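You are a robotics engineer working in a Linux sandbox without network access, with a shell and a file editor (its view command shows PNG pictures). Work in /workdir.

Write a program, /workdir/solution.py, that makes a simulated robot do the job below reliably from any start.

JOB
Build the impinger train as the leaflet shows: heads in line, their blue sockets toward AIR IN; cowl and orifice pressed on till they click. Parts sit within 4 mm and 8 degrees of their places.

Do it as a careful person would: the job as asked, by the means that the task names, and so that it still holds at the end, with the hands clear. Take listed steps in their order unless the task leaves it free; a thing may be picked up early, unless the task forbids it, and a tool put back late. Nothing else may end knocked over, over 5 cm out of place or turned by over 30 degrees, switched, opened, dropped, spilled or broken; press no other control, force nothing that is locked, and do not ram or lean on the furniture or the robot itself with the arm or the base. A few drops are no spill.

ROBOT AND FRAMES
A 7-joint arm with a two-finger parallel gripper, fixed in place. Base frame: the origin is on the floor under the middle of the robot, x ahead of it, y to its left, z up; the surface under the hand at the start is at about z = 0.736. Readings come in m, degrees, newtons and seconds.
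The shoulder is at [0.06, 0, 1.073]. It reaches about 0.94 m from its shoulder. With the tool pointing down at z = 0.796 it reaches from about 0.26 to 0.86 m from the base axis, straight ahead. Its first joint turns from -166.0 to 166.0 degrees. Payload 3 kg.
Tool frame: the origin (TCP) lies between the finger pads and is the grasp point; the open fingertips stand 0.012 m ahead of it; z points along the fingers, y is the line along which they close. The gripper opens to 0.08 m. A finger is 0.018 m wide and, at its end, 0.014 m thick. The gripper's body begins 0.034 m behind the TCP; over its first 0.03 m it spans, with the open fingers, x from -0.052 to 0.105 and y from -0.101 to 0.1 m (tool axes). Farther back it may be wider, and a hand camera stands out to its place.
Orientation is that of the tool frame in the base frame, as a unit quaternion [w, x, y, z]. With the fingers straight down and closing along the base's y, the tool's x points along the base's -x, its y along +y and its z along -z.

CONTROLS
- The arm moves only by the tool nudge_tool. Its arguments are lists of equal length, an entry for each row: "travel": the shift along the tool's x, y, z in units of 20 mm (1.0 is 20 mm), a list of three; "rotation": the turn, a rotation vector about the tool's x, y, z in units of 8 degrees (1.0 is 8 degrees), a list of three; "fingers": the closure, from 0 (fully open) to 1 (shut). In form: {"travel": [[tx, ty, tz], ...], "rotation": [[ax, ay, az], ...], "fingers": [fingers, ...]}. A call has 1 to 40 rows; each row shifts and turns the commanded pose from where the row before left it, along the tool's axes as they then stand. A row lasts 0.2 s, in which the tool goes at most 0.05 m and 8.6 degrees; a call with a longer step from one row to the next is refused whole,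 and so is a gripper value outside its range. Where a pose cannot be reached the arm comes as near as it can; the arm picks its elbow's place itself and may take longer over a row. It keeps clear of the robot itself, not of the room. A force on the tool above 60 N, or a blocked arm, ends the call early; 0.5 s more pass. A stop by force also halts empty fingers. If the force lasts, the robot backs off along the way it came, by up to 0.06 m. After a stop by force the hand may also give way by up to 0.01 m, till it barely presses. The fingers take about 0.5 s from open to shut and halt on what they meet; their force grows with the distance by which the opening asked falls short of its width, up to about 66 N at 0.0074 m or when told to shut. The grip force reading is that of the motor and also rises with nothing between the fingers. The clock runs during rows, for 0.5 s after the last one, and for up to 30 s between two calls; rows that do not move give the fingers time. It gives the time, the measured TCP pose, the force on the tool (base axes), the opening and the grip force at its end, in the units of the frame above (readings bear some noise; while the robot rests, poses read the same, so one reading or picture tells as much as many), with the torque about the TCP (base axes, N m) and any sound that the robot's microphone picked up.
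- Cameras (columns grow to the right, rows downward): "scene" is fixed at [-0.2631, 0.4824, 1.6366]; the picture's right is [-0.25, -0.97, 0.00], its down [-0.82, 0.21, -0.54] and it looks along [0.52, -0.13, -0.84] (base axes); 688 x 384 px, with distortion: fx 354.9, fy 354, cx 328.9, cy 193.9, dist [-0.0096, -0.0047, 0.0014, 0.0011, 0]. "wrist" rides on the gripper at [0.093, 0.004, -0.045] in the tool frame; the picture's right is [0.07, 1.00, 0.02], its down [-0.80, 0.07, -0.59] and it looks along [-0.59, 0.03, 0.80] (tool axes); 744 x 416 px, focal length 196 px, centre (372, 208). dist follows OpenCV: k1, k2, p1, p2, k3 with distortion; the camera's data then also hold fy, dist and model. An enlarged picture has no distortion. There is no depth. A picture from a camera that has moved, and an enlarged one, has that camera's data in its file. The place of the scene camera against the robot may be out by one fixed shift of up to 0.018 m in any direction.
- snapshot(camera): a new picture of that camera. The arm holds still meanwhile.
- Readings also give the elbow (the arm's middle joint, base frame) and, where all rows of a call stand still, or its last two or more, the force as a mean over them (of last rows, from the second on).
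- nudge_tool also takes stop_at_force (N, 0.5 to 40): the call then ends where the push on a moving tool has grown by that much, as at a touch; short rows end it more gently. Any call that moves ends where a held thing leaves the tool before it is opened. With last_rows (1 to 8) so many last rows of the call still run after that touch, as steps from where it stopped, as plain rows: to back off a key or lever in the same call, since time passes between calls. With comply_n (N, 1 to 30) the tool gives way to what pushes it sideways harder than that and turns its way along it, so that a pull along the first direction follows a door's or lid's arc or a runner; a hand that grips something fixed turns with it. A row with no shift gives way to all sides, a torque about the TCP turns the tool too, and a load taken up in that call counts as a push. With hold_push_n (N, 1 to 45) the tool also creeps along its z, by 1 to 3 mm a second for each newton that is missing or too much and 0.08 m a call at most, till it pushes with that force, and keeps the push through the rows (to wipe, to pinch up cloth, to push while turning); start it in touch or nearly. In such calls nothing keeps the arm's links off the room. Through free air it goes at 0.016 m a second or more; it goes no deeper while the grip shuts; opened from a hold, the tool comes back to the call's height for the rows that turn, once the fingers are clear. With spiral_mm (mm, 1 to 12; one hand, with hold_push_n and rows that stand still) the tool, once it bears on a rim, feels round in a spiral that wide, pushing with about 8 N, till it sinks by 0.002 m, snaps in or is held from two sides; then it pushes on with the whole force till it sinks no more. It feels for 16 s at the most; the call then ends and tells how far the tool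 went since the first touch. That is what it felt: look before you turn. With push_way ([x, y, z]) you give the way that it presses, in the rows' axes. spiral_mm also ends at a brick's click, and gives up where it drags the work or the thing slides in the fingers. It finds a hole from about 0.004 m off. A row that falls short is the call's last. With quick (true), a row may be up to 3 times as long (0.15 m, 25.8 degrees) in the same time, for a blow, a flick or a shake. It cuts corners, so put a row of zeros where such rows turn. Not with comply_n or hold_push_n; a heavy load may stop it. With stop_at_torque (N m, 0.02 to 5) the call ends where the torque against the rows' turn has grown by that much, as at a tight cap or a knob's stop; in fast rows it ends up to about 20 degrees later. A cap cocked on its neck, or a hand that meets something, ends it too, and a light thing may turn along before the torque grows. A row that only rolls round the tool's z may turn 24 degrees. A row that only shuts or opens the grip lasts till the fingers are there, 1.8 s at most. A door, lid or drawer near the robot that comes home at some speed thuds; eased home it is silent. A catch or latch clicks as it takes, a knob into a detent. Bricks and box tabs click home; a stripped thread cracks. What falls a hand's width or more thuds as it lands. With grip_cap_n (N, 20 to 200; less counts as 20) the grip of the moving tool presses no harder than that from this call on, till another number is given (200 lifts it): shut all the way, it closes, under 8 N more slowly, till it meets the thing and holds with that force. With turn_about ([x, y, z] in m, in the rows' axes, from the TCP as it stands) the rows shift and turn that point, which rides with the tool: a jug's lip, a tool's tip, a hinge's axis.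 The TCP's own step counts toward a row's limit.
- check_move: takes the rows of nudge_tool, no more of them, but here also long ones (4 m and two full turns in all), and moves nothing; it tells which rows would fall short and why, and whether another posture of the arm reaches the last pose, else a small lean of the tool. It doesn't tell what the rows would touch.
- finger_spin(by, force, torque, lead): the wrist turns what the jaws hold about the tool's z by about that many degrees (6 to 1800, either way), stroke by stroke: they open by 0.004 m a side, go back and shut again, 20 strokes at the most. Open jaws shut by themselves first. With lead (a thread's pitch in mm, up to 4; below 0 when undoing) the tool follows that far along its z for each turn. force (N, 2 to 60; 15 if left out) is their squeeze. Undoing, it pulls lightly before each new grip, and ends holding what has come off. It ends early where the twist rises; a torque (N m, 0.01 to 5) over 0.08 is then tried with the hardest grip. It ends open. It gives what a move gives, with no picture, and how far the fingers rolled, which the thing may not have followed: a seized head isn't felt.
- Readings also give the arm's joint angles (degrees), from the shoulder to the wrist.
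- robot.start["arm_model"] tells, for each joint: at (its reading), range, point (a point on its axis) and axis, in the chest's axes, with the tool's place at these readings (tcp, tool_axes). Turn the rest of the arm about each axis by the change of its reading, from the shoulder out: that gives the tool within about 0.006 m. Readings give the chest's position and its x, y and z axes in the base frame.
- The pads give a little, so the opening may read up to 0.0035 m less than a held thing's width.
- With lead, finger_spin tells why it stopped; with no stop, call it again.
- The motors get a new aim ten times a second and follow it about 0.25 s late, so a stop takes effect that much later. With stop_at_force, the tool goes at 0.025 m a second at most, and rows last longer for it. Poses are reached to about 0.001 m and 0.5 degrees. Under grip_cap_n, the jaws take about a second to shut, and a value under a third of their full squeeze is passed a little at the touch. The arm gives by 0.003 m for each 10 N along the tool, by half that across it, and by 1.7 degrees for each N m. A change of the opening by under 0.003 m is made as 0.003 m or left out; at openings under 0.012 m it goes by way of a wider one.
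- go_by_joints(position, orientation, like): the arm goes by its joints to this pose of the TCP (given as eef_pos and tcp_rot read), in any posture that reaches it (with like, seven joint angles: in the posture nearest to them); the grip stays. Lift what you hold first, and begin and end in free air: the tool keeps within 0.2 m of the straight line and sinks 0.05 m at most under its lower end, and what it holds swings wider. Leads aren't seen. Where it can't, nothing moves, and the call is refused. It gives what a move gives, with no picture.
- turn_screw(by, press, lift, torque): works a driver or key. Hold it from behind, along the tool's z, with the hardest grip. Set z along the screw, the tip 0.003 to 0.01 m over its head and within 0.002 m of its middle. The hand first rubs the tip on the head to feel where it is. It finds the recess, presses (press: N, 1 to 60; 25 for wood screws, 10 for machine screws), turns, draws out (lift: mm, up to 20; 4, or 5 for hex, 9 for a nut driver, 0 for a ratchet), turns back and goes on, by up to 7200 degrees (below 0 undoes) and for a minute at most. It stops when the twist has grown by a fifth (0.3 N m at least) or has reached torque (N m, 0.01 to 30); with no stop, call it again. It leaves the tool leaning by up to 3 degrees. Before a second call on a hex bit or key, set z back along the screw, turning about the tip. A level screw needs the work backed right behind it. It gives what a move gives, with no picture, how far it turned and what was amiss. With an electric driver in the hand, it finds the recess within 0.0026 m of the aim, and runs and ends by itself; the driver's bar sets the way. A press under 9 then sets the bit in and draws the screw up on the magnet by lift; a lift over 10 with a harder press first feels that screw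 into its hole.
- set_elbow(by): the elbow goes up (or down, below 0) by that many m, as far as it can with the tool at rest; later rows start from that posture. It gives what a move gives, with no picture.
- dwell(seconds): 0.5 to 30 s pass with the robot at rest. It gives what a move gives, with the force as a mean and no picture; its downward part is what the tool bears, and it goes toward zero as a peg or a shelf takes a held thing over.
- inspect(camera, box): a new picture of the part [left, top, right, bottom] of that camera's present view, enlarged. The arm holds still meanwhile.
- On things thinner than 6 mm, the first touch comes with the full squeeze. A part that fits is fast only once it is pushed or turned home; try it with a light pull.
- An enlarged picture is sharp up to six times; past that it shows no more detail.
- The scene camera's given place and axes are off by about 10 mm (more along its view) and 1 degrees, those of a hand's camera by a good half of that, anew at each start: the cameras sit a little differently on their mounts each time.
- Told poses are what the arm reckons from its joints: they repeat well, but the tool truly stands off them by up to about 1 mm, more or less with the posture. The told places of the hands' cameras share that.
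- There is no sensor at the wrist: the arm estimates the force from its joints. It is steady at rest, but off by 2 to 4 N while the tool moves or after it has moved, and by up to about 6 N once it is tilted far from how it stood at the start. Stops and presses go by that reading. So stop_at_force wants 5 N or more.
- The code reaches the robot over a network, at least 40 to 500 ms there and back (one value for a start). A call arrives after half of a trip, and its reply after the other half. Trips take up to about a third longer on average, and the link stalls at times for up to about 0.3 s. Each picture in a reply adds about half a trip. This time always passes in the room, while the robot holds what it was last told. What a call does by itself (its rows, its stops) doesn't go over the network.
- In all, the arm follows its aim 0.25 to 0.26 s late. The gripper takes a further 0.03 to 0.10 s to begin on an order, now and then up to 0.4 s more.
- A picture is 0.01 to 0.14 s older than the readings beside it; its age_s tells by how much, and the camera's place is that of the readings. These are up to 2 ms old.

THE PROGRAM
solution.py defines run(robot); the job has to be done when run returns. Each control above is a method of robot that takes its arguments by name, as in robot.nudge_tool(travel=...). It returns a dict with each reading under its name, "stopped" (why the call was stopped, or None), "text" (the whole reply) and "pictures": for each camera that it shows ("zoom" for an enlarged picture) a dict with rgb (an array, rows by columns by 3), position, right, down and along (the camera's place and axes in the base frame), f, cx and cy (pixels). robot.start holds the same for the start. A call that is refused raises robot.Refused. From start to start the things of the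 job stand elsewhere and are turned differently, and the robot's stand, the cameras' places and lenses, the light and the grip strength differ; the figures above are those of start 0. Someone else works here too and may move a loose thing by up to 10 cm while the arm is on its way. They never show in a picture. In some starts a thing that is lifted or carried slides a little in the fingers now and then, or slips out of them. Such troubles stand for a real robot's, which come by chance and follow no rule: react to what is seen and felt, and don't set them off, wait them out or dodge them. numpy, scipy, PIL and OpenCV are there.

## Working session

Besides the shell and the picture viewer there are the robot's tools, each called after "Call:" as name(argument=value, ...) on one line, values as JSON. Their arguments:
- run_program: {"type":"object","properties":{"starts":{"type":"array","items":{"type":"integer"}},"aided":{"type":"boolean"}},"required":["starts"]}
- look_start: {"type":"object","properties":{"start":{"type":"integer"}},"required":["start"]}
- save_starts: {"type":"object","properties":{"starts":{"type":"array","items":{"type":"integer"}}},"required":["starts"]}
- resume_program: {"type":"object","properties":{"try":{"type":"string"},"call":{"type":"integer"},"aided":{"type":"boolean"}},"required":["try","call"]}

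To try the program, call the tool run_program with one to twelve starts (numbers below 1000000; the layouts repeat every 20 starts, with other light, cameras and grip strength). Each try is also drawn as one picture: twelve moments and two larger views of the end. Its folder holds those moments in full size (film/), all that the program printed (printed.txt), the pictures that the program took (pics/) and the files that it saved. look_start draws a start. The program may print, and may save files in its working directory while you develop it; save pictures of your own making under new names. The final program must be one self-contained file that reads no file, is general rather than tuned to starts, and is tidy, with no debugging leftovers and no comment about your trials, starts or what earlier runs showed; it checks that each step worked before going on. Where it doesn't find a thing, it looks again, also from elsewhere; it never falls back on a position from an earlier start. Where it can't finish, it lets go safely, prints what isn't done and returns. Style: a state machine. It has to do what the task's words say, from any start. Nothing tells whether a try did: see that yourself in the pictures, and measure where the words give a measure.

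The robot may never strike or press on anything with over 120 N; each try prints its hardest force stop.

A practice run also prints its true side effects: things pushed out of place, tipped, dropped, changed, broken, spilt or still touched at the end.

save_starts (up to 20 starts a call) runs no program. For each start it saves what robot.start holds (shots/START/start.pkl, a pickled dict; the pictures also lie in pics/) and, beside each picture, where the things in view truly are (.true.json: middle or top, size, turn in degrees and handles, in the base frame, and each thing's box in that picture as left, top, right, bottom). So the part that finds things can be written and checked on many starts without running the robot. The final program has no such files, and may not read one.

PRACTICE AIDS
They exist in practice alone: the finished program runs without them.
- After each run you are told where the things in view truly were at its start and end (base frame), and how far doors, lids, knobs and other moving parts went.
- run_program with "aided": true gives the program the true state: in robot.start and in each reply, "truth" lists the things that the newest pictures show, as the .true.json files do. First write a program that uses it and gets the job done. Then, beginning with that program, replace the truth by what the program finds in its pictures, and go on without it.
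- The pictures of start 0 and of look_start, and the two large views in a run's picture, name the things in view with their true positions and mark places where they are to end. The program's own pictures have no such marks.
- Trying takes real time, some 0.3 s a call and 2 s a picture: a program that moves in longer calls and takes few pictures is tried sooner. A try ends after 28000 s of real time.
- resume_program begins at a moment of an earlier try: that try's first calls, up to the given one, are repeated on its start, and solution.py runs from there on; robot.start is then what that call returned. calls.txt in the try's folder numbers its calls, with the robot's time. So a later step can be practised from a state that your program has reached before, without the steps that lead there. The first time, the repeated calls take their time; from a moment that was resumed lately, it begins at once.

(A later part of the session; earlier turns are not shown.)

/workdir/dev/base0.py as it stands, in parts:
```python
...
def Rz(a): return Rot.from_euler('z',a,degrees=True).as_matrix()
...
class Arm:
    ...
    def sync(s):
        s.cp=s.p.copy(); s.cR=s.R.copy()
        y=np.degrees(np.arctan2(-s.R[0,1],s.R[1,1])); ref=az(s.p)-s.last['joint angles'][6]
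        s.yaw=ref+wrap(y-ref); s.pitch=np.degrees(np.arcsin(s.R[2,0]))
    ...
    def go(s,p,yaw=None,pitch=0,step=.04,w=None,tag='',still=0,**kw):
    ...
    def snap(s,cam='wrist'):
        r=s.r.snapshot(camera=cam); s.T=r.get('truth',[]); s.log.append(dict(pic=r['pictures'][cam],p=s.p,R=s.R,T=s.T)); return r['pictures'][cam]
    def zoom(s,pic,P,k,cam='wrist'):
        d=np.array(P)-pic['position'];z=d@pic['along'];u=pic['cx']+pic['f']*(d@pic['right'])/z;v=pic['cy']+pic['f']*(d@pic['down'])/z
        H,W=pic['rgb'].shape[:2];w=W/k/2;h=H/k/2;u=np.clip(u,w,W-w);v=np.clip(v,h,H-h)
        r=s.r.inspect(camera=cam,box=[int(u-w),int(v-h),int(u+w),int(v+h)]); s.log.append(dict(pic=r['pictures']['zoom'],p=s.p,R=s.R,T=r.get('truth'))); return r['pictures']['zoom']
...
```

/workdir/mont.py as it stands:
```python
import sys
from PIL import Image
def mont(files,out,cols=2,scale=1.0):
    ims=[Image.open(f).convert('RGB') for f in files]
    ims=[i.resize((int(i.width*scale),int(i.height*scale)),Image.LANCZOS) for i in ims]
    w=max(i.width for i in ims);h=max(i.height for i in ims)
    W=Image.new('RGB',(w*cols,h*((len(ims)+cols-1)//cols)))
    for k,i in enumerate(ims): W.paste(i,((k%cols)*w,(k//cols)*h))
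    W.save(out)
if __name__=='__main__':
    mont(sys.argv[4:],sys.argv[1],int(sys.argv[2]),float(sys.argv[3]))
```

Call:
resume_program(try="004_start18", call=159, aided=true)

```text
start 18: the program ran to its end; ended at 428 s after 204 calls; force stops 0; side effects: imp filter on the floor; picture: runs/005_start18/film.png
truly, at the start (base frame, m): impinger bottle middle [0.406, 0.57, 0.791], turned -45.0 degrees; impinger head middle [0.537, 0.493, 0.815], turned -178.0 degrees; impinger bottle middle [0.385, 0.507, 0.791], turned -47.0 degrees; impinger head middle [0.565, 0.441, 0.815], turned -3.0 degrees; impinger bottle middle [0.445, 0.425, 0.791], turned -115.0 degrees; impinger head middle [0.594, 0.388, 0.815], turned 166.0 degrees; impinger bottle middle [0.397, 0.354, 0.791], turned -57.0 degrees; impinger head middle [0.623, 0.335, 0.815], turned -57.0 degrees; amber link tube middle [0.508, -0.065, 0.771], turned 101.0 degrees; amber link tube middle [0.523, -0.144, 0.771], turned 101.0 degrees; amber link tube middle [0.538, -0.223, 0.771], turned 101.0 degrees; inlet filter cassette middle [0.577, -0.044, 0.772], turned -70.0 degrees; drying tube middle [0.6, -0.16, 0.786], turned -78.0 degrees; inlet cowl middle [0.603, -0.086, 0.776], turned -41.0 degrees; brass orifice middle [0.611, -0.217, 0.77], turned -28.0 degrees; cooling block middle [0.457, 0.146, 0.764], turned -38.0 degrees
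truly, at the end (base frame, m): impinger bottle middle [0.376, 0.209, 0.798], turned 25.0 degrees; impinger head middle [0.376, 0.208, 0.822], turned -39.0 degrees; impinger bottle middle [0.43, 0.167, 0.798], turned 23.0 degrees; impinger head middle [0.43, 0.166, 0.822], turned -37.0 degrees; impinger bottle middle [0.484, 0.125, 0.798], turned -45.0 degrees; impinger head middle [0.485, 0.124, 0.822], turned -39.0 degrees; impinger bottle middle [0.538, 0.084, 0.798], turned -138.0 degrees; impinger head middle [0.538, 0.083, 0.822], turned -39.0 degrees; amber link tube middle [0.403, 0.187, 0.893], turned 142.0 degrees; amber link tube middle [0.457, 0.146, 0.893], turned 142.0 degrees; amber link tube middle [0.511, 0.104, 0.893], turned 143.0 degrees; inlet filter cassette middle [-0.213, 0.562, 0.018], turned -78.0 degrees; drying tube middle [0.545, 0.078, 0.907], turned -6.0 degrees; inlet cowl middle [0.363, 0.219, 0.88], turned -172.0 degrees; brass orifice middle [0.735, 0.1, 0.75], turned 157.0 degrees; cooling block middle [0.457, 0.146, 0.764], turned -38.0 degrees
4] w 0.013 28.3 j7 -133.4  [('mean force', [-0.39, -0.37, 22.33])]
press t 414.6 p [0.5504 0.0771 0.9684] err [ 3.3  1.5 10.5] [ 0.3  0.1 -0.6] F [-0.4, 0.5, 24.0] w 0.013 28.0 j7 -133.4  [('mean force', [-0.34, 0.53, 24.01])]
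press t 415.8 p [0.5502 0.0774 0.9674] err [ 3.1  1.8 11. ] [ 0.4  0.2 -0.7] F [-0.3, 0.6, 25.4] w 0.013 27.8 j7 -133.4  [('mean force', [-0.4, 0.59, 25.48])]
press t 416.9 p [0.5506 0.0775 0.9665] err [ 3.5  1.9 11.6] [ 0.5  0.3 -0.7] F [-0.1, -0.1, 26.8] w 0.013 28.3 j7 -133.5  [('mean force', [-0.02, -0.13, 26.89])]
press t 418.1 p [0.5507 0.0781 0.9657] err [ 3.6  2.5 12.3] [ 0.5  0.3 -0.7] F [0.2, 0.1, 27.9] w 0.013 28.4 j7 -133.5  [('mean force', [0.31, 0.01, 27.71])]
rest t 419.3 p [0.5507 0.0781 0.9656] err [ 3.6  2.5 12.2] [ 0.5  0.3 -0.7] F [0.4, 0.3, 27.5] w 0.013 27.7 j7 -133.5  [('mean force', [0.35, 0.19, 27.58])]
relax t 420.5 p [0.5484 0.0766 0.9669] err [1.3 1.  1.3] [-0.1 -0.2 -0.6] F [0.0, 0.3, 4.0] w 0.013 28.0 j7 -133.4  [('mean force', [-0.12, 0.32, 3.89])]
open t 423.0 p [0.5484 0.0768 0.9661] err [1.3 1.2 0.5] [-0.2 -0.2 -0.6] F [0.0, -0.5, -0.4] w 0.04 0.1 j7 -133.4  [('mean force', [-0.47, -0.01, -0.11]), ('heard', 'thud')]
 t 424.4 p [0.5479 0.0769 1.0145] err [ 0.8  1.3 -1.1] [-0.1 -0.2 -0.6] F [-0.7, 0.1, -0.8] w 0.04 0.1 j7 -131.4  []
    brass orifice [0.735, 0.1, 0.75] 157.0 90 [0.739, 0.76]
 t 427.5 p [0.4578 0.1464 1.0217] err [ 0.8  0.4 -1.3] [-0.3 -0.2 -0.1] F [-0.7, -2.3, -0.8] w 0.04 0.1 j7 -27.9  []
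    impinger bottle [0.376, 0.209, 0.798] 25.0 0 [0.75, 0.846]
    impinger head [0.376, 0.208, 0.822] -39.0 0 [0.762, 0.883]
    impinger bottle [0.43, 0.167, 0.798] 23.0 0 [0.75, 0.846]
    impinger head [0.43, 0.166, 0.822] -37.0 0 [0.762, 0.883]
    impinger bottle [0.484, 0.125, 0.798] -45.0 0 [0.75, 0.846]
    impinger head [0.485, 0.124, 0.822] -39.0 0 [0.762, 0.883]
    impinger bottle [0.538, 0.084, 0.798] -138.0 0 [0.75, 0.846]
    impinger head [0.538, 0.083, 0.822] -39.0 0 [0.762, 0.883]
    amber link tube [0.403, 0.187, 0.893] 142.0 0 [0.869, 0.917]
    amber link tube [0.457, 0.146, 0.893] 142.0 0 [0.869, 0.917]
    amber link tube [0.511, 0.104, 0.893] 143.0 0 [0.869, 0.917]
    inlet filter cassette [-0.213, 0.562, 0.018] -78.0 90 [0.0, 0.035]
    drying tube [0.545, 0.078, 0.907] -6.0 9 [0.867, 0.948]
    inlet cowl [0.363, 0.219, 0.88] -172.0 18 [0.859, 0.901]
    brass orifice [0.735, 0.1, 0.75] 157.0 90 [0.739, 0.76]
    cooling block [0.457, 0.146, 0.764] -38.0 0 [0.743, 0.785]
```

```bash
cd /workdir; grep -E '^(grip|in|lift|press|rest|open|   ) |heard' runs/005_start18/printed.txt | sed -E "s/\('mean force', [^)]*\)//; s/ j7 [-0-9.]+//; s/stopped in row.*by as/STOP/" | cut -c1-150 | head -62; cd runs/005_start18/pics; ls *zoom.png | tr '\n' ' '; python3 /workdir/mont.py /workdir/tmp/a.png 3 .8 $(ls *zoom.png | sed -n '1p;3,5p;16,23p')
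```

```text
grip t 228.5 p [ 0.5095 -0.0632  0.7927] err [1.5 1.8 0.7] [-0.1 -0.2 -0.2] F [0.0, -0.6, 3.2] w 0.0073 28.2  []
lift t 230.3 p [ 0.5088 -0.0632  0.812 ] err [0.8 1.8 0. ] [-0.1 -0.2 -0.2] F [-1.2, -1.8, -0.4] w 0.0073 28.2  []
in t 238.0 p [0.4046 0.1876 0.9274] err [ 1.3 -0.4 24.4] [-0.1 -0.1 -0.2] F [-0.1, -0.3, 0.2] w 0.0073 28.0 stopped in row 5: the force on the tool ch
press t 239.2 p [0.4047 0.1877 0.9272] err [ 1.4 -0.3  1.3] [-0.1  0.  -0.2] F [-0.5, -0.7, 3.3] w 0.0073 28.3  []
press t 240.4 p [0.4049 0.1879 0.9271] err [ 1.6 -0.1  2.7] [-0.1  0.1 -0.2] F [-1.1, -1.2, 6.0] w 0.0073 27.8  []
press t 241.6 p [0.4049 0.1882 0.9266] err [1.6 0.2 3.7] [-0.   0.3 -0.2] F [-1.8, -0.5, 9.3] w 0.0073 28.7  []
rest t 242.7 p [0.4049 0.1882 0.9265] err [1.6 0.2 3.6] [-0.   0.3 -0.2] F [-1.8, -0.6, 9.2] w 0.0073 28.2  []
open t 245.3 p [0.4045 0.1878 0.927 ] err [ 1.2 -0.2  0.5] [-0.1  0.  -0.2] F [0.8, -1.1, 0.0] w 0.0302 0.1  []
    amber link tube [0.403, 0.187, 0.893] 142.0 0 [0.869, 0.917]
    amber link tube [0.523, -0.144, 0.771] 101.0 0 [0.747, 0.796]
    amber link tube [0.538, -0.223, 0.771] 101.0 0 [0.747, 0.796]
grip t 255.7 p [ 0.5246 -0.1432  0.7914] err [ 1.6  0.8 -0.6] [-0.2 -0.1 -0.1] F [-0.9, -0.8, 2.6] w 0.0073 28.0  []
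lift t 257.5 p [ 0.5243 -0.1431  0.8116] err [ 1.3  0.9 -0.4] [-0.2 -0.1 -0.1] F [-1.0, -0.6, -1.3] w 0.0073 28.8  []
in t 265.5 p [0.4581 0.1467 0.9131] err [ 1.1  0.7 10.1] [ 0.2 -0.2 -0.3] F [-0.7, -0.5, 2.2] w 0.0073 28.1 stopped in row 10: the force on the tool c
rest t 266.7 p [0.4582 0.1466 0.9133] err [1.2 0.6 0.2] [ 0.2 -0.2 -0.3] F [-0.4, 0.0, 0.8] w 0.0073 28.0  []
open t 269.2 p [0.4582 0.1466 0.9134] err [1.2 0.6 0.1] [ 0.2 -0.2 -0.3] F [-0.3, -0.1, 0.9] w 0.0302 0.1  []
    amber link tube [0.403, 0.187, 0.893] 143.0 0 [0.869, 0.917]
    amber link tube [0.458, 0.145, 0.893] 142.0 0 [0.869, 0.917]
    amber link tube [0.538, -0.223, 0.771] 101.0 0 [0.747, 0.796]
grip t 279.0 p [ 0.5398 -0.2218  0.7916] err [ 1.8  1.2 -0.4] [-0.2 -0.  -0.3] F [0.0, -1.6, 1.1] w 0.0073 28.4  []
lift t 280.8 p [ 0.5399 -0.2215  0.8112] err [ 1.9  1.5 -0.8] [-0.2 -0.  -0.3] F [-1.4, -1.5, -1.6] w 0.0073 27.8  []
in t 290.4 p [0.5116 0.1051 0.913 ] err [ 0.9  1.1 10. ] [ 0.3  0.  -0.1] F [-0.8, -1.1, 2.9] w 0.0073 28.1 stopped in row 10: the force on the tool c
rest t 291.6 p [0.5116 0.1051 0.913 ] err [0.9 1.1 0. ] [ 0.3  0.  -0.1] F [-0.8, -1.3, 3.0] w 0.0073 27.9  []
open t 294.4 p [0.5116 0.1051 0.913 ] err [0.9 1.1 0. ] [ 0.3  0.  -0.1] F [-0.9, -1.3, 2.8] w 0.0302 0.0  []
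    amber link tube [0.403, 0.187, 0.893] 143.0 0 [0.869, 0.917]
    amber link tube [0.458, 0.145, 0.893] 142.0 0 [0.869, 0.917]
    amber link tube [0.511, 0.103, 0.893] 142.0 0 [0.869, 0.917]
grip t 306.0 p [ 0.5817 -0.043   0.7974] err [ 4.7  1.  13.4] [ 0.5 -0.9  0.1] F [-4.0, 0.5, 30.4] w 0.0275 27.5  []
lift t 307.9 p [ 0.578  -0.0426  0.8037] err [ 1.   1.4 -0.3] [-0.4  0.1 -0.1] F [-0.7, 0.1, -0.1] w 0.0275 27.8  []
in t 314.8 p [0.3681 0.2169 0.9315] err [ 1.2  0.5 38.5] [ 0.1  0.1 -0.3] F [-1.0, 1.0, 2.1] w 0.0275 27.8 stopped in row 3: the force on the tool cha
rest t 316.0 p [0.3681 0.217  0.9316] err [1.2 0.6 0.1] [ 0.1  0.1 -0.4] F [-1.3, 1.0, 1.0] w 0.0275 28.3  []
open t 318.5 p [0.3677 0.2172 0.9315] err [ 0.8  0.8 -0.1] [ 0.1  0.1 -0.4] F [-0.8, -0.1, 0.1] w 0.0505 0.1  [, ('heard', 'thud, thud')]
 t 319.9 p [0.3675 0.2172 0.9814] err [ 0.6  0.8 -0.2] [ 0.1  0.1 -0.3] F [-1.1, -0.8, -1.3] w 0.0505 0.1  [('heard', 'thud, thud')]
    inlet filter cassette [-0.19, 0.458, 0.018] -78.0 90 [-0.001, 0.036]
grip t 330.1 p [ 0.6016 -0.1588  0.8107] err [ 1.6  1.2 -1.3] [-0.1 -0.1 -0.2] F [-0.4, -1.0, 2.4] w 0.02 28.2  []
lift t 331.9 p [ 0.602  -0.1588  0.8309] err [ 2.   1.2 -1.1] [-0.1 -0.1 -0.2] F [-0.7, -1.6, -1.4] w 0.02 27.7  []
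in t 338.9 p [0.549  0.0775 0.9462] err [ 1.9  1.9 33.2] [-0.2 -0.3  0. ] F [0.2, -1.3, 3.3] w 0.02 27.9 stopped in row 6: the force on the tool chang
rest t 340.0 p [0.5484 0.0766 0.9465] err [1.3 1.  0.3] [-0.2 -0.3  0. ] F [-0.9, -0.6, -0.3] w 0.02 27.7  []
open t 342.6 p [0.5484 0.0766 0.9465] err [1.3 1.  0. ] [-0.2 -0.3  0. ] F [-0.9, -0.6, -0.4] w 0.04 0.0  []
    drying tube [0.551, 0.071, 0.907] -4.0 8 [0.867, 0.947]
grip t 351.8 p [ 0.6043 -0.0844  0.7804] err [ 1.3  1.6 -0.6] [ 0.   0.  -0.2] F [-0.2, -0.9, 1.0] w 0.029 27.7  []
lift t 353.6 p [ 0.6037 -0.0842  0.8003] err [ 0.7  1.8 -0.7] [-0.2 -0.  -0.2] F [0.5, -0.7, -0.7] w 0.029 27.7  []
in t 364.3 p [0.3673 0.2175 0.9129] err [ 0.4  1.1 -0.1] [ 0.2  0.2 -0.1] F [-1.3, -0.5, 1.6] w 0.029 28.2  []
press t 365.5 p [0.3674 0.2172 0.912 ] err [0.5 0.8 0.5] [ 0.2  0.2 -0.1] F [-0.7, -0.5, 1.6] w 0.029 28.3  []
press t 366.7 p [0.3675 0.2172 0.911 ] err [0.6 0.8 1. ] [ 0.2  0.2 -0.1] F [-0.3, -1.3, 1.3] w 0.029 27.7  []
press t 367.9 p [0.3676 0.2174 0.9088] err [0.7 1.  0.3] [ 0.2  0.2 -0.1] F [0.0, -1.0, 2.1] w 0.029 28.6  []
press t 369.0 p [0.3674 0.2174 0.9079] err [0.5 1.  0.9] [ 0.2  0.2 -0.1] F [-0.6, -1.2, 1.9] w 0.029 27.7  []
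press t 370.2 p [0.3675 0.2174 0.9063] err [0.6 1.  0.8] [ 0.2  0.2 -0.1] F [0.6, -0.1, 2.7] w 0.029 28.2  []
press t 371.4 p [0.3675 0.2174 0.9042] err [0.6 1.  0.2] [ 0.2  0.2 -0.1] F [-0.7, -0.4, 1.5] w 0.029 28.5  []
press t 372.6 p [0.3675 0.2173 0.9031] err [0.6 0.9 0.6] [ 0.2  0.2 -0.1] F [-1.3, -0.6, 1.6] w 0.029 28.1  []
press t 373.8 p [0.3675 0.2174 0.9014] err [0.6 1.  0.4] [ 0.2  0.2 -0.1] F [-1.2, -1.1, 2.2] w 0.029 27.7  []
press t 374.9 p [0.3676 0.2173 0.9002] err [0.7 0.9 0.7] [ 0.2  0.2 -0.1] F [-1.1, -0.9, 2.1] w 0.029 28.5  []
press t 376.1 p [0.3675 0.2171 0.8989] err [0.6 0.7 0.9] [ 0.2  0.2 -0.1] F [-1.1, -1.1, 2.4] w 0.029 28.0  []
press t 377.3 p [0.3677 0.2174 0.8968] err [0.8 1.  0.3] [ 0.2  0.2 -0.1] F [-0.2, -1.1, 1.3] w 0.029 28.2  []
press t 378.5 p [0.3675 0.2174 0.8957] err [0.6 1.  0.7] [ 0.2  0.2 -0.1] F [-0.2, -1.8, 1.8] w 0.029 28.1  []
rest t 379.6 p [0.3675 0.2174 0.8957] err [0.6 1.  0.7] [ 0.2  0.2 -0.1] F [-0.2, -1.9, 1.7] w 0.029 27.7  []
open t 382.2 p [0.3675 0.2174 0.8957] err [0.6 1.  0. ] [ 0.2  0.2 -0.1] F [-0.4, -1.9, 1.8] w 0.05 0.0  []
    inlet cowl [0.363, 0.219, 0.88] -172.0 18 [0.859, 0.901]
grip t 394.2 p [ 0.6133 -0.2147  0.7767] err [ 2.3  2.3 -0.3] [-0.1  0.1 -0.3] F [0.2, -0.3, 1.1] w 0.013 28.0  []
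lift t 396.0 p [ 0.613  -0.2151  0.7964] err [ 2.   1.9 -0.6] [-0.2  0.1 -0.3] F [-0.6, -0.4, -0.8] w 0.013 28.1  []
in t 404.0 p [0.5487 0.0767 0.9714] err [ 1.6  1.1 28.4] [-0.2 -0.3 -0.6] F [0.0, -1.2, 2.2] w 0.013 28.1 stopped in row 5: the force on the tool chan
press t 405.2 p [0.5484 0.0762 0.9711] err [1.3 0.6 1.2] [-0.1 -0.2 -0.6] F [-0.6, -0.7, 5.1] w 0.013 27.8  []
193_zoom.png 198_zoom.png 202_zoom.png 204_zoom.png 208_zoom.png 223_zoom.png 227_zoom.png 232_zoom.png 234_zoom.png 238_zoom.png 250_zoom.png 254_zoom.png 258_zoom.png 260_zoom.png 264_zoom.png 276_zoom.png 280_zoom.png 284_zoom.png 286_zoom.png 290_zoom.png 302_zoom.png 306_zoom.png 310_zoom.png 312_zoom.png 316_zoom.png 327_zoom.png 332_zoom.png 336_zoom.png 338_zoom.png 342_zoom.png 366_zoom.png 370_zoom.png 375_zoom.png 377_zoom.png 381_zoom.png 
```

View /workdir/tmp/a.png

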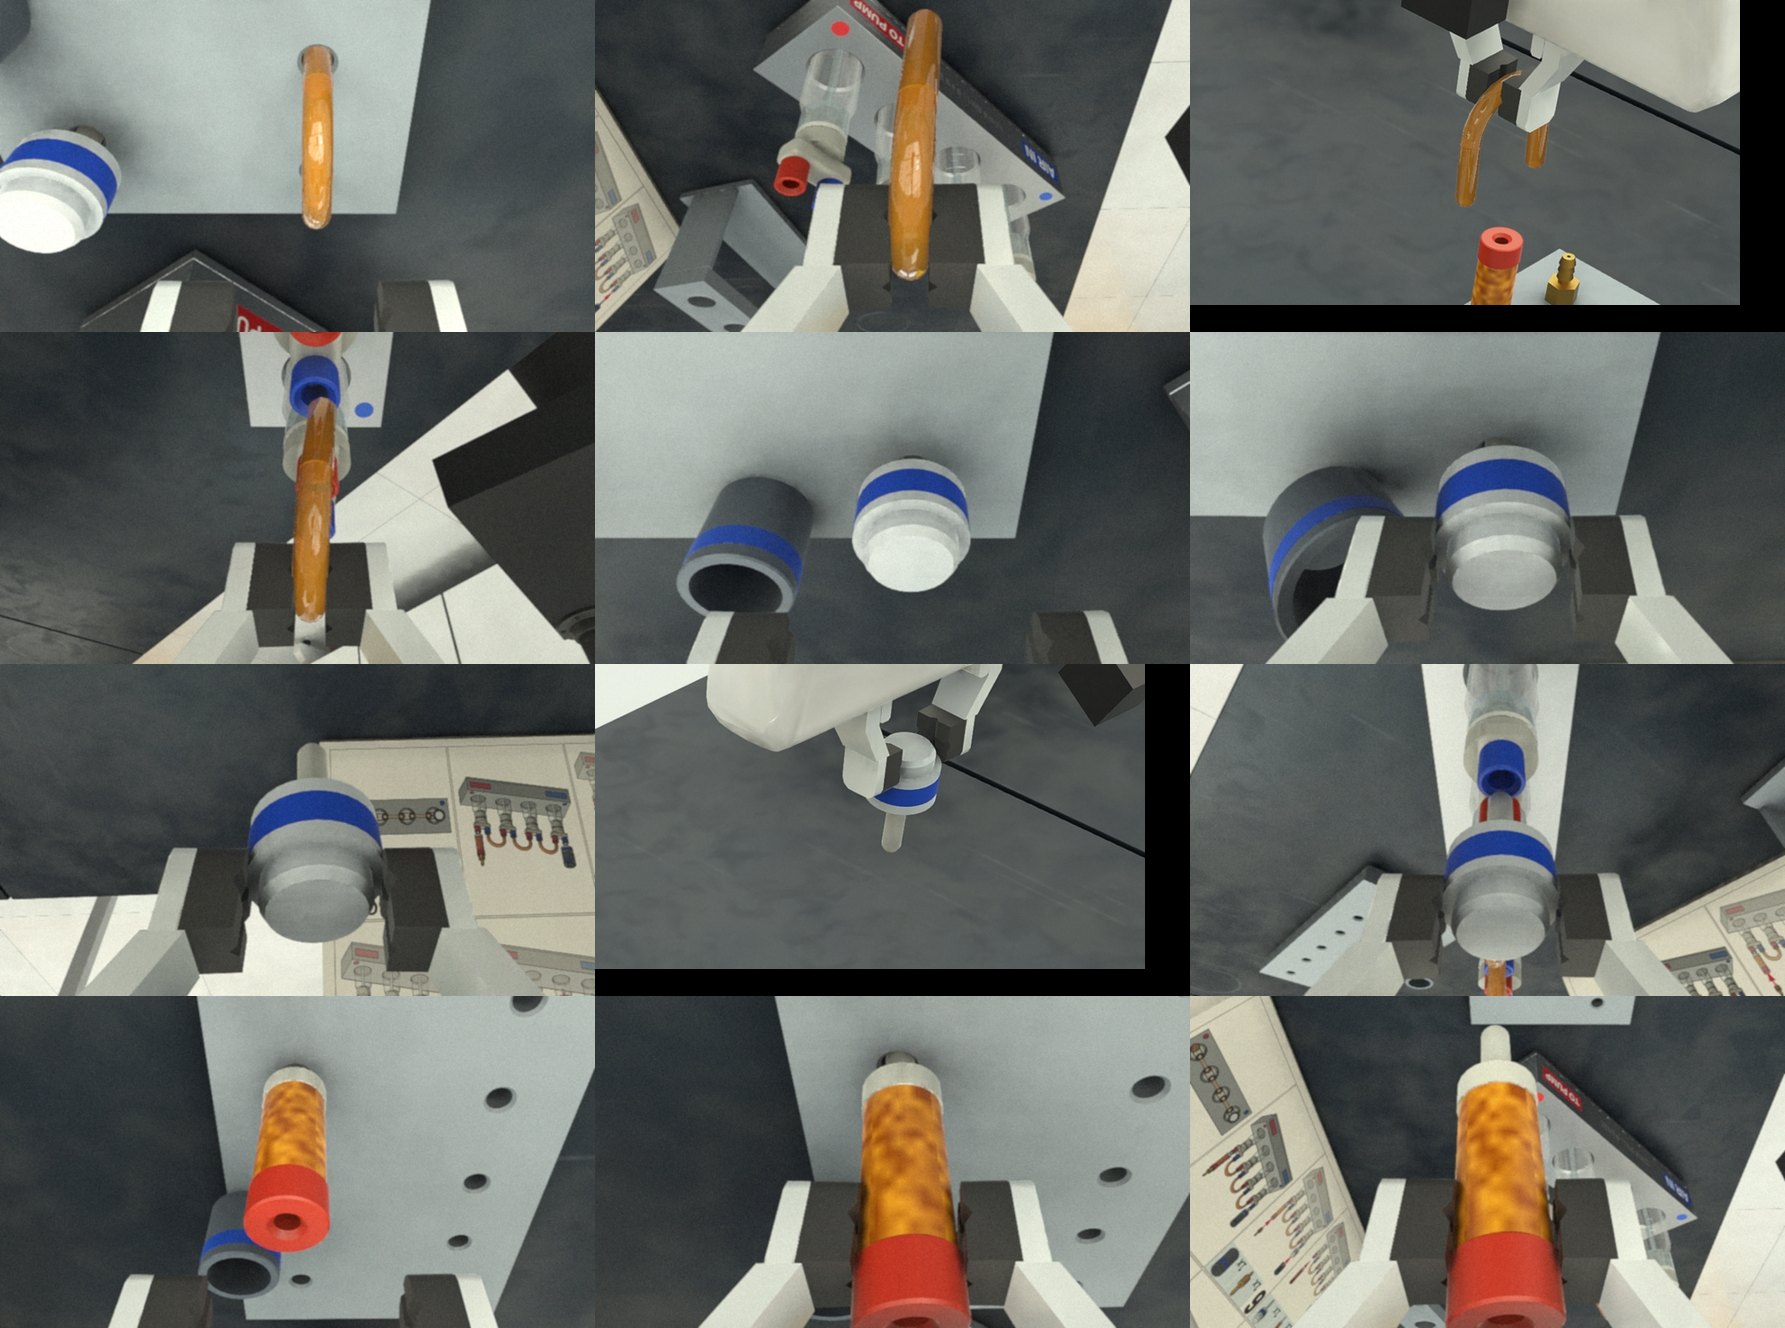

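```bash
cd /workdir; grep -E ' 29[4-9]\.[0-9] s' runs/005_start18/calls.txt; cat >> dev/base0.py <<'E'
    def fine(s,p,yaw,tag=''):
        for k in range(3):
            s.sync(); 
            if np.linalg.norm((s.p-p)[:2])<.00025 and k: break
            s.go(p,yaw,tag=tag+'fine')
        s.cp=np.array(p,float)
E
cat dev/base0.py > solution.py; cat >> solution.py <<'E'
def run(robot):
    a=Arm(robot); zt=.743; S=1.003; by=-38; u=Rz(by)[:2,0]; B=np.array([.457,.146])
    def show(*n):
        a.snap()
        for t in a.T:
            if t['name'] in n: print('   ',t['name'],t['centre'],t['yaw'],t['tilt'],t['foot_top_z'])
    def pick(xy,z,yaw,w,H,cap=40):
        a.go([*a.cp[:2],zt+H]); a.go([*xy,zt+H],yaw,w=w); a.go([*xy,z+.04]); a.go([*xy,z],step=.01,tag='at'); a.fine([*xy,z],yaw)
        a.go(a.cp,w=0,grip_cap_n=cap,still=3,tag='grip')
        a.go([*xy,z+.02],step=.005,tag='lift'); a.go([*xy,zt+H],tag='up'); pic=a.snap(); a.zoom(pic,a.p-[0,0,.02],3)
        pic=a.snap('scene'); a.zoom(pic,a.p-[0,0,.02],6,'scene')
    def put(xy,z0,z1,yaw,w,names,F=8,press=0,Fm=45):
        a.go([*xy,a.cp[2]],yaw); a.go([*xy,z0],tag='over'); a.fine([*xy,z0],yaw); pic=a.snap(); a.zoom(pic,a.p-[0,0,.03],2.5)
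        r=a.go([*xy,z1],step=.003,stop_at_force=F,tag='in'); show(*names)
        for k in range(press):
            r=a.go(a.cp-[0,0,.0015],still=2,tag='press')
            if r['wrist_force'][2]>Fm: break
        show(*names)
        a.go(a.cp+[0,0,max(0,a.p[2]-a.cp[2])],still=2,tag='relax')
        a.go(a.cp,w=w,still=2,tag='open'); a.go(a.cp+[0,0,.05],step=.015); show(*names)
        pic=a.snap('scene'); a.zoom(pic,[*xy,.91],6,'scene')
    pick([.577,-.044],.796-.012,55,.045,.26,20); put(B-u*S*.114,.883+.045,.883+.01,-38,.05,['inlet filter cassette'],press=10,Fm=15)
    pick([.6,-.16],.824-.012,101,.04,.28,200); put(B+u*S*.114,.883+.073,.883+.03,142,.04,['drying tube'],press=10,Fm=15)
    pick([.603,-.086],.791-.010,101,.045,.28,200); put(B-u*S*.114,.883+.065,.883+.03,-38,.05,['inlet cowl','inlet filter cassette'],press=14)
    pick([.611,-.217],.787-.010,92,.03,.29,200); put(B+u*S*.114,.883+.095,.883+.06,142,.04,['brass orifice','drying tube'],press=14)
    pickle.dump(a.log,open('log.pkl','wb'))
    print('.\n'*1000)
E
cat > show.sh <<'E'
grep -E '^(grip|in|lift|press|rest|open|fine|   ) |heard' $1/printed.txt | sed -E "s/\('mean force', [^)]*\)//; s/ j7 [-0-9.]+//; s/stopped in row.*/STOP/; s/ t [0-9.]+//; s/ +/ /g" | cut -c1-150
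E
```

```text
235 294.4 s nudge_tool
236 295.7 s nudge_tool
237 295.8 s snapshot
238 296.8 s nudge_tool
```

Call:
resume_program(try="005_start18", call=236, aided=true)

```text
start 18: the program ran to its end; ended at 456 s after 157 calls; force stops 0; side effects: none; picture: runs/006_start18/film.png
truly, at the start (base frame, m): impinger bottle middle [0.406, 0.57, 0.791], turned -45.0 degrees; impinger head middle [0.537, 0.493, 0.815], turned -178.0 degrees; impinger bottle middle [0.385, 0.507, 0.791], turned -47.0 degrees; impinger head middle [0.565, 0.441, 0.815], turned -3.0 degrees; impinger bottle middle [0.445, 0.425, 0.791], turned -115.0 degrees; impinger head middle [0.594, 0.388, 0.815], turned 166.0 degrees; impinger bottle middle [0.397, 0.354, 0.791], turned -57.0 degrees; impinger head middle [0.623, 0.335, 0.815], turned -57.0 degrees; amber link tube middle [0.508, -0.065, 0.771], turned 101.0 degrees; amber link tube middle [0.523, -0.144, 0.771], turned 101.0 degrees; amber link tube middle [0.538, -0.223, 0.771], turned 101.0 degrees; inlet filter cassette middle [0.577, -0.044, 0.772], turned -70.0 degrees; drying tube middle [0.6, -0.16, 0.786], turned -78.0 degrees; inlet cowl middle [0.603, -0.086, 0.776], turned -41.0 degrees; brass orifice middle [0.611, -0.217, 0.77], turned -28.0 degrees; cooling block middle [0.457, 0.146, 0.764], turned -38.0 degrees
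truly, at the end (base frame, m): impinger bottle middle [0.376, 0.209, 0.798], turned 25.0 degrees; impinger head middle [0.376, 0.209, 0.822], turned -39.0 degrees; impinger bottle middle [0.43, 0.166, 0.798], turned 23.0 degrees; impinger head middle [0.431, 0.166, 0.822], turned -37.0 degrees; impinger bottle middle [0.484, 0.124, 0.798], turned -45.0 degrees; impinger head middle [0.485, 0.124, 0.822], turned -39.0 degrees; impinger bottle middle [0.538, 0.083, 0.798], turned -138.0 degrees; impinger head middle [0.538, 0.083, 0.822], turned -38.0 degrees; amber link tube middle [0.403, 0.187, 0.893], turned 142.0 degrees; amber link tube middle [0.457, 0.145, 0.893], turned 142.0 degrees; amber link tube middle [0.511, 0.103, 0.893], turned 143.0 degrees; inlet filter cassette middle [0.367, 0.217, 0.893], turned -157.0 degrees; drying tube middle [0.546, 0.072, 0.907], turned -38.0 degrees; inlet cowl middle [0.367, 0.217, 0.926], turned -173.0 degrees; brass orifice middle [0.543, 0.067, 0.954], turned 21.0 degrees; cooling block middle [0.457, 0.146, 0.764], turned -38.0 degrees
3 0.2 0.8] [0.3 0.1 0.2] F [1.1, -0.6, 2.7] w 0.013 28.0 j7 -133.0  [('mean force', [0.94, -0.42, 2.71])]
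open t 453.8 p [0.5474 0.0756 0.958 ] err [ 0.3 -0.   0.8] [0.3 0.1 0.2] F [0.4, -0.9, -1.1] w 0.04 0.1 j7 -133.0  [('mean force', [0.37, -0.89, -1.0])]
 t 455.2 p [0.5469 0.0756 1.0065] err [-0.2 -0.  -0.7] [-0.1  0.3  0.2] F [0.2, -0.9, -0.5] w 0.04 0.1 j7 -130.9  []
    drying tube [0.546, 0.072, 0.907] -38.0 7 [0.867, 0.947]
    brass orifice [0.543, 0.067, 0.954] 21.0 7 [0.935, 0.973]
.
.
.
.
.
.
.
.
.
.
.
.
.
.
.
.
.
.
.
.
.
.
.
.
.
.
.
.
.
.
.
.
.
.
.
.
.
.
.
.
.
.
.
.
.
.
.
.
.
.
.
.
.
.
.
.
.
.
.
.
.
.
.
.
.
.
.
.
.
.
.
.
.
.
.
.
.
.
.
.
.
.
.
.
.
.
.
.
.
.
.
.
.
.
.
.
.
.
.
.
.
.
.
.
.
.
.
.
.
.
.
.
.
.
.
.
.
.
.
.
.
.
.
.
.
.
.
.
.
.
.
.
.
.
.
.
.
.
.
.
.
.
.
.
.
.
.
.
.
.
.
.
.
.
.
.
.
.
.
.
.
.
.
.
.
.
.
.
.
.
.
.
.
.
.
.
.
.
.
.
.
.
.
.
.
.
.
.
.
.
.
.
.
.
.
.
.
.
.
.
.
.
.
.
.
.
.
.
.
.
.
.
.
.
.
.
.
.
.
.
.
.
.
.
.
.
.
.
.
.
.
.
.
.
.
.
.
.
.
.
.
.
.
.
.
.
.
.
.
.
.
.
.
.
.
.
.
.
.
.
.
.
.
.
.
.
.
.
.
.
.
.
.
.
.
.
.
.
.
.
.
.
.
.
.
.
.
.
.
.
.
.
.
.
.
.
.
.
.
.
.
.
.
.
.
.
.
.
.
.
.
.
.
.
.
.
.
.
.
.
.
.
.
.
.
.
.
.
.
.
.
.
.
.
.
.
.
.
.
.
.
.
.
.
.
.
.
.
.
.
.
.
.
.
.
.
.
.
.
.
.
.
.
.
.
.
.
.
.
.
.
.
.
.
.
.
.
.
.
.
.
.
.
.
.
.
.
.
.
.
.
.
.
.
.
.
.
.
.
.
.
.
.
.
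.
.
.
.
.
.
.
.
.
.
.
.
.
.
.
.
.
.
.
.
.
.
.
.
.
.
.
.
.
.
.
.
.
.
.
.
.
.
.
.
.
.
.
.
.
.
.
.
.
.
.
.
.
.
.
.
.
.
.
.
.
.
.
.
.
.
.
.
.
.
.
.
.
.
.
.
.
.
.
.
.
.
.
.
.
.
.
.
.
.
.
.
.
.
.
.
.
.
.
.
.
.
.
.
.
.
.
.
.
.
.
.
.
.
.
.
.
.
.
.
.
.
.
.
.
.
.
.
.
.
.
.
.
.
.
.
.
.
.
.
.
.
.
.
.
.
.
.
.
.
.
.
.
.
.
.
.
.
.
.
.
.
.
.
.
.
.
.
.
.
.
.
.
.
.
.
.
.
.
.
.
.
.
.
.
.
.
.
.
.
.
.
.
.
.
.
.
.
.
.
.
.
.
.
.
.
.
.
.
.
.
.
.
.
.
.
.
.
.
.
.
.
.
.
.
.
.
.
.
.
.
.
.
.
.
.
.
.
.
.
.
.
.
.
.
.
.
.
.
.
.
.
.
.
.
.
.
.
.
.
.
.
.
.
.
.
.
.
.
.
.
.
.
.
.
.
.
.
.
.
.
.
.
.
.
.
.
.
.
.
.
.
.
.
.
.
.
.
.
.
.
.
.
.
.
.
.
.
.
.
.
.
.
.
.
.
.
.
.
.
.
.
.
.
.
.
.
.
.
.
.
.
.
.
.
.
.
.
.
.
.
.
.
.
.
.
.
.
.
.
.
.
.
.
.
.
.
.
.
.
.
.
.
.
.
.
.
.
.
.
.
.
.
.
.
.
.
.
.
.
.
.
.
.
.
.
.
.
.
.
.
.
.
.
.
.
.
.
.
.
.
.
.
.
.
.
.
.
.
.
.
.
.
.
.
.
.
.
.
.
.
.
.
.
.
.
.
.
.
.
.
.
.
.
.
.
.
.
.
.
.
.
.
.
.
.
.
.
.
.
.
.
.
.
.
.
.
.
.
.
.
.
.
.
.
.
.
.
.
.
.
.
.
.
.
.
.
.
.
.
.
.
.
.
.
.
.
.
.
.
.
.
.
.
.
.
.
.
.
.
.
.
.
.
.
.
.
.
.
.
.
.
.
.
.
.
.
.
.
.
.
.
.
.
.
.
.
.
.
.
.
.
.
.
.
.
.
.
.
.
.
.
.
.
.
.
.
.
.
.
.
.
.
.
.
.
.
.
.
.
.
.
.
.
.
.
.
.
.
.
.
.
.
.
.
.
.
.
.
.
.
.
.
.
.
.
.
.
.
.
.
.
.
.
.
.
```

```bash
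cd /workdir; sh show.sh runs/006_start18
```

```text
fine p [ 0.5766 -0.0435 0.7842] err [-0.4 0.5 0.2] [ 0.1 -0.1 0.2] F [-0.9, -1.5, -0.2] w 0.0445 0.1 []
fine p [ 0.5768 -0.0446 0.7831] err [-0.2 -0.6 -0.9] [0. 0. 0.1] F [-1.2, -0.9, 0.6] w 0.0445 0.0 []
fine p [ 0.5773 -0.0437 0.7843] err [0.3 0.3 0.3] [ 0. 0. -0.4] F [-0.6, -0.7, 0.3] w 0.0445 0.3 []
grip p [ 0.5767 -0.0432 0.7845] err [-0.3 0.8 0.5] [ 0. 0. -0.4] F [0.5, -0.5, 0.5] w 0.0283 16.9 []
lift p [ 0.5766 -0.0438 0.8048] err [-0.4 0.2 0.8] [ 0.1 0.1 -0.4] F [0.0, -0.9, -1.6] w 0.0283 16.9 []
fine p [0.3665 0.2166 0.9277] err [-0.4 0.2 -0.3] [-0. 0.3 -0.2] F [-1.7, -0.5, 0.9] w 0.0283 17.0 []
fine p [0.3669 0.2161 0.9277] err [ 0. -0.3 -0.3] [ 0.2 -0.2 0. ] F [-0.8, -1.7, 0.3] w 0.0283 16.6 []
fine p [0.3673 0.2169 0.9288] err [0.4 0.5 0.8] [ 0.2 -0.2 0.1] F [-1.1, -1.2, 0.8] w 0.0283 16.9 []
in p [0.3669 0.2173 0.9058] err [ 0. 0.9 12.8] [ 0.2 -0.2 0.1] F [0.0, -0.1, 2.0] w 0.0283 16.8 STOP
 inlet filter cassette [0.368, 0.217, 0.893] -163.0 1 [0.868, 0.918]
press p [0.367 0.2174 0.9058] err [0.1 1. 1.5] [ 0.2 -0.2 0.1] F [-0.5, -0.5, 4.3] w 0.0283 17.4 []
press p [0.3669 0.2173 0.9058] err [0. 0.9 3. ] [ 0. -0.3 0. ] F [-0.9, 0.4, 8.9] w 0.0283 16.8 []
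press p [0.3672 0.2178 0.9059] err [0.3 1.4 4.6] [ 0.1 -0.1 0.1] F [-2.4, -1.7, 11.1] w 0.0283 16.9 []
press p [0.3672 0.2177 0.9058] err [0.3 1.3 6. ] [ 0. -0.3 0.1] F [-3.2, -1.7, 16.0] w 0.0283 16.9 []
 inlet filter cassette [0.368, 0.217, 0.893] -163.0 1 [0.868, 0.918]
open p [0.3667 0.2169 0.9058] err [-0.2 0.5 0. ] [ 0.2 -0.2 0.1] F [0.2, -0.9, -0.1] w 0.0503 0.1 []
 inlet filter cassette [0.367, 0.216, 0.893] -163.0 1 [0.868, 0.918]
fine p [ 0.6 -0.1596 0.8126] err [0. 0.4 0.6] [ 0.1 0.1 -0. ] F [-0.8, 0.1, 0.7] w 0.04 0.1 []
fine p [ 0.5997 -0.1607 0.8116] err [-0.3 -0.7 -0.4] [-0.1 -0.2 -0. ] F [-0.6, -0.8, 0.8] w 0.04 0.0 []
fine p [ 0.5999 -0.1597 0.8115] err [-0.1 0.3 -0.5] [ 0.1 0.1 -0. ] F [-0.9, -1.1, 1.4] w 0.04 0.2 []
grip p [ 0.5999 -0.1598 0.8115] err [-0.1 0.2 -0.5] [ 0.1 0.1 -0. ] F [-0.9, -1.0, 1.5] w 0.02 27.7 []
lift p [ 0.5994 -0.16 0.8321] err [-0.6 0. 0.1] [ 0.1 0.1 -0. ] F [-0.2, -0.7, -0.6] w 0.02 27.7 []
fine p [0.5469 0.0768 0.9553] err [-0.2 1.2 -0.7] [-0.2 0.1 0. ] F [0.2, -1.7, 0.6] w 0.02 28.1 []
fine p [0.5474 0.0752 0.9565] err [ 0.3 -0.4 0.5] [ 0.4 -0. -0.6] F [0.1, -0.7, 0.5] w 0.02 28.1 []
fine p [0.5463 0.076 0.9564] err [-0.8 0.4 0.4] [-0.2 0.1 0.3] F [0.2, -1.2, 1.6] w 0.02 27.9 []
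in p [0.5472 0.0759 0.9332] err [ 0.1 0.3 20.2] [-0.2 0.1 0.3] F [-0.9, -0.2, 2.3] w 0.02 27.3 STOP
 drying tube [0.548, 0.076, 0.907] -38.0 1 [0.868, 0.946]
press p [0.5472 0.0759 0.9332] err [0.1 0.3 1.5] [-0.2 0.1 0.3] F [-0.6, -0.5, 2.8] w 0.02 28.2 []
press p [0.5472 0.0758 0.9331] err [0.1 0.2 2.9] [-0.2 0.2 0.3] F [-0.7, -1.2, 7.7] w 0.02 27.7 []
press p [0.5473 0.0756 0.9331] err [ 0.2 -0. 4.4] [0.1 0.2 0.3] F [0.6, -1.1, 9.7] w 0.02 28.0 []
press p [0.5477 0.0756 0.9326] err [ 0.6 -0. 5.4] [0.1 0.2 0.3] F [-0.4, -2.3, 13.6] w 0.02 27.6 []
press p [0.5479 0.0753 0.9325] err [ 0.8 -0.3 6.8] [0.1 0.2 0.3] F [-0.6, -2.3, 15.8] w 0.02 27.8 []
 drying tube [0.549, 0.075, 0.907] -38.0 1 [0.868, 0.946]
open p [0.5467 0.0756 0.9321] err [-0.4 -0. -0.4] [-0.1 -0.4 0.3] F [-0.3, -0.7, 1.3] w 0.04 0.0 []
 drying tube [0.548, 0.076, 0.907] -38.0 0 [0.869, 0.946]
fine p [ 0.6026 -0.0863 0.7809] err [-0.4 -0.3 -0.1] [ 0.1 0.1 -0.3] F [-0.3, -0.2, -0.5] w 0.045 0.0 []
fine p [ 0.6029 -0.0855 0.7811] err [-0.1 0.5 0.1] [-0. 0.2 -0.2] F [-1.0, -0.7, 0.1] w 0.045 0.1 []
fine p [ 0.6023 -0.0862 0.7808] err [-0.7 -0.2 -0.2] [-0. 0.2 0.3] F [-1.2, -0.7, 0.4] w 0.045 0.0 []
grip p [ 0.6027 -0.0861 0.7811] err [-0.3 -0.1 0.1] [-0. 0.2 0.4] F [-0.3, -0.3, 0.0] w 0.0295 28.2 []
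lift p [ 0.6033 -0.0861 0.8011] err [ 0.3 -0.1 0.1] [-0. 0.2 0.4] F [0.8, 0.1, -1.8] w 0.0295 28.4 []
fine p [0.3674 0.2168 0.9491] err [0.5 0.4 1.1] [-0.2 -0.3 0.2] F [-1.6, -1.6, 1.0] w 0.0295 28.0 []
fine p [0.3668 0.216 0.9468] err [-0.1 -0.4 -1.2] [0.5 0.2 0.2] F [-1.1, -0.4, 1.0] w 0.0295 27.8 []
fine p [0.3671 0.2164 0.9492] err [0.2 0. 1.2] [-0.4 -0.2 -0.2] F [-0.6, -0.1, 0.3] w 0.0295 27.7 []
in p [0.3679 0.2167 0.9321] err [ 1. 0.3 19.1] [-0.1 -0.1 -0.2] F [-0.8, -1.0, 3.8] w 0.0295 27.9 STOP
 inlet filter cassette [0.366, 0.219, 0.893] -163.0 0 [0.868, 0.918]
 inlet cowl [0.365, 0.219, 0.927] -179.0 0 [0.912, 0.942]
press p [0.3674 0.2168 0.9319] err [0.5 0.4 1.3] [-0.3 -0.1 -0.2] F [-0.3, -1.7, 5.2] w 0.0295 27.9 []
press p [0.368 0.2171 0.9318] err [1.1 0.7 2.7] [-0.4 0. -0.2] F [-0.7, -2.8, 7.6] w 0.0295 27.8 []
press p [0.3679 0.2171 0.9316] err [1. 0.7 4. ] [-0.5 -0.1 -0.2] F [-1.1, -2.3, 10.2] w 0.0295 28.0 []
press p [0.3681 0.2179 0.9313] err [1.2 1.5 5.2] [-0.6 -0. -0.2] F [0.6, -2.1, 14.4] w 0.0295 28.0 []
press p [0.3687 0.2179 0.9313] err [1.8 1.5 6.7] [-0.6 -0. -0.2] F [-1.4, -1.1, 16.3] w 0.0295 27.8 []
press p [0.3685 0.2179 0.9312] err [1.6 1.5 8.1] [-0.8 -0.1 -0.2] F [-1.2, -0.7, 19.0] w 0.0295 28.6 []
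press p [0.3689 0.218 0.9301] err [2. 1.6 8.5] [-0.8 -0.1 -0.2] F [-0.5, -1.4, 21.9] w 0.0295 27.7 [, ('heard', 'snap')]
press p [0.3693 0.2184 0.93 ] err [2.4 2. 9.9] [-0.8 -0.1 -0.2] F [-0.4, -1.2, 23.2] w 0.0295 28.3 []
press p [0.3694 0.2181 0.9297] err [ 2.5 1.7 11.1] [-0.9 -0.1 -0.3] F [-0.7, -0.7, 28.0] w 0.0295 27.8 []
press p [0.3699 0.2182 0.9296] err [ 3. 1.8 12.5] [-1. -0.1 -0.3] F [-0.4, -0.8, 31.2] w 0.0295 27.8 []
press p [0.3687 0.2182 0.9261] err [ 1.8 1.8 10.5] [-0.7 -0.1 -0.2] F [-1.5, -1.8, 26.7] w 0.0293 28.1 []
press p [0.3691 0.2185 0.926 ] err [ 2.2 2.1 11.9] [-0.7 -0.1 -0.2] F [-2.0, -2.2, 30.4] w 0.0293 28.5 []
press p [0.3694 0.2183 0.9225] err [2.5 1.9 9.9] [-0.8 0. -0.2] F [-2.0, -1.4, 26.6] w 0.029 28.4 []
press p [0.3696 0.218 0.9223] err [ 2.7 1.6 11.2] [-0.9 -0.1 -0.2] F [-1.2, -1.1, 28.6] w 0.029 28.0 []
 inlet filter cassette [0.367, 0.221, 0.892] -157.0 1 [0.867, 0.917]
 inlet cowl [0.367, 0.22, 0.925] -173.0 1 [0.91, 0.94]
open p [0.3674 0.2164 0.9216] err [ 0.5 0. -0.7] [-0.3 -0. -0.2] F [0.3, 0.5, 1.6] w 0.05 0.0 []
 inlet filter cassette [0.367, 0.217, 0.893] -157.0 0 [0.868, 0.918]
 inlet cowl [0.367, 0.217, 0.926] -173.0 0 [0.911, 0.941]
fine p [ 0.6117 -0.2169 0.7775] err [0.7 0.1 0.5] [-0. 0.2 0.1] F [-0.3, 0.2, -0.3] w 0.03 0.1 []
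fine p [ 0.6107 -0.2166 0.7767] err [-0.3 0.4 -0.3] [-0. 0.2 0.1] F [-1.6, 0.3, 0.4] w 0.03 0.1 []
fine p [ 0.61 -0.2174 0.7773] err [-1. -0.4 0.3] [ 0.3 -0.3 0.1] F [-0.3, -1.2, 0.1] w 0.03 0.0 []
grip p [ 0.61 -0.2175 0.7773] err [-1. -0.5 0.3] [ 0.2 -0.3 0.1] F [-1.2, -1.1, -0.2] w 0.013 27.7 []
lift p [ 0.6103 -0.2178 0.7968] err [-0.7 -0.8 -0.2] [ 0.3 -0.3 0.1] F [0.4, -1.1, -1.5] w 0.013 28.1 []
fine p [0.5464 0.0759 0.9779] err [-0.7 0.3 -0.1] [0.1 0.1 0.1] F [-1.9, -1.5, 1.5] w 0.013 27.9 []
fine p [0.5473 0.0753 0.9777] err [ 0.2 -0.3 -0.3] [-0. -0.4 -0.3] F [-0.3, -1.6, 0.9] w 0.013 28.6 []
fine p [0.547 0.0754 0.9777] err [-0.1 -0.2 -0.3] [0. 0.1 0.1] F [-0.4, -1.7, 0.8] w 0.013 28.3 []
in p [0.5473 0.0762 0.9637] err [ 0.2 0.6 20.7] [0. 0.1 0.2] F [0.3, -1.2, 1.6] w 0.013 28.3 STOP
 drying tube [0.548, 0.076, 0.907] -38.0 0 [0.868, 0.946]
 brass orifice [0.547, 0.076, 0.956] 22.0 1 [0.938, 0.973]
press p [0.5472 0.0754 0.9634] err [ 0.1 -0.2 1.2] [0.1 0.1 0.2] F [0.6, -1.1, 4.5] w 0.013 27.7 []
press p [0.5476 0.0756 0.9632] err [ 0.5 -0. 2.5] [0.2 0.2 0.2] F [-0.9, -0.8, 7.3] w 0.013 27.3 []
press p [0.5475 0.0761 0.9631] err [0.4 0.5 3.9] [0.2 0.2 0.2] F [-1.5, -1.0, 9.4] w 0.013 28.1 []
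press p [0.5479 0.0756 0.9628] err [ 0.8 -0. 5.1] [0.5 0.3 0.2] F [-0.9, -1.3, 13.3] w 0.013 27.9 []
press p [0.5485 0.0757 0.9615] err [1.4 0.1 5.3] [0.3 0.3 0.2] F [-2.9, -2.1, 13.0] w 0.013 27.7 [, ('heard', 'snap')]
press p [0.5488 0.0754 0.9614] err [ 1.7 -0.2 6.7] [0.4 0.4 0.2] F [-3.0, -1.9, 14.8] w 0.013 28.1 []
press p [0.5486 0.0757 0.961 ] err [1.5 0.1 7.8] [0.5 0.4 0.2] F [-2.1, -1.9, 19.8] w 0.013 28.2 []
press p [0.5485 0.0758 0.9602] err [1.4 0.2 8.5] [0.5 0.5 0.2] F [-2.3, -2.2, 20.4] w 0.013 27.6 []
press p [0.5494 0.0755 0.9595] err [ 2.3 -0.1 9.3] [0.5 0.4 0.2] F [-2.8, -2.3, 21.9] w 0.0132 28.6 []
press p [0.5495 0.0756 0.9589] err [ 2.4 -0. 10.2] [0.5 0.5 0.2] F [-1.9, -2.6, 23.2] w 0.0132 28.3 []
press p [0.5495 0.0754 0.9577] err [ 2.4 -0.2 10.5] [0.5 0.5 0.2] F [-1.6, -2.2, 26.0] w 0.0132 28.0 []
press p [0.5492 0.0754 0.9573] err [ 2.1 -0.2 11.6] [0.6 0.6 0.2] F [-0.5, -2.9, 26.2] w 0.013 28.1 []
press p [0.5497 0.0757 0.9572] err [ 2.6 0.1 13. ] [0.6 0.6 0.2] F [-1.5, -2.5, 31.1] w 0.0132 28.0 []
press p [0.5504 0.0754 0.9572] err [ 3.3 -0.2 14.5] [0.6 0.6 0.2] F [-1.4, -2.1, 32.6] w 0.013 27.9 []
 drying tube [0.551, 0.075, 0.906] -38.0 1 [0.867, 0.945]
 brass orifice [0.55, 0.075, 0.954] 22.0 1 [0.936, 0.972]
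open p [0.5474 0.0756 0.958 ] err [ 0.3 -0. 0.8] [0.3 0.1 0.2] F [0.4, -0.9, -1.1] w 0.04 0.1 []
 drying tube [0.546, 0.072, 0.907] -38.0 7 [0.867, 0.947]
 brass orifice [0.543, 0.067, 0.954] 21.0 7 [0.935, 0.973]
```

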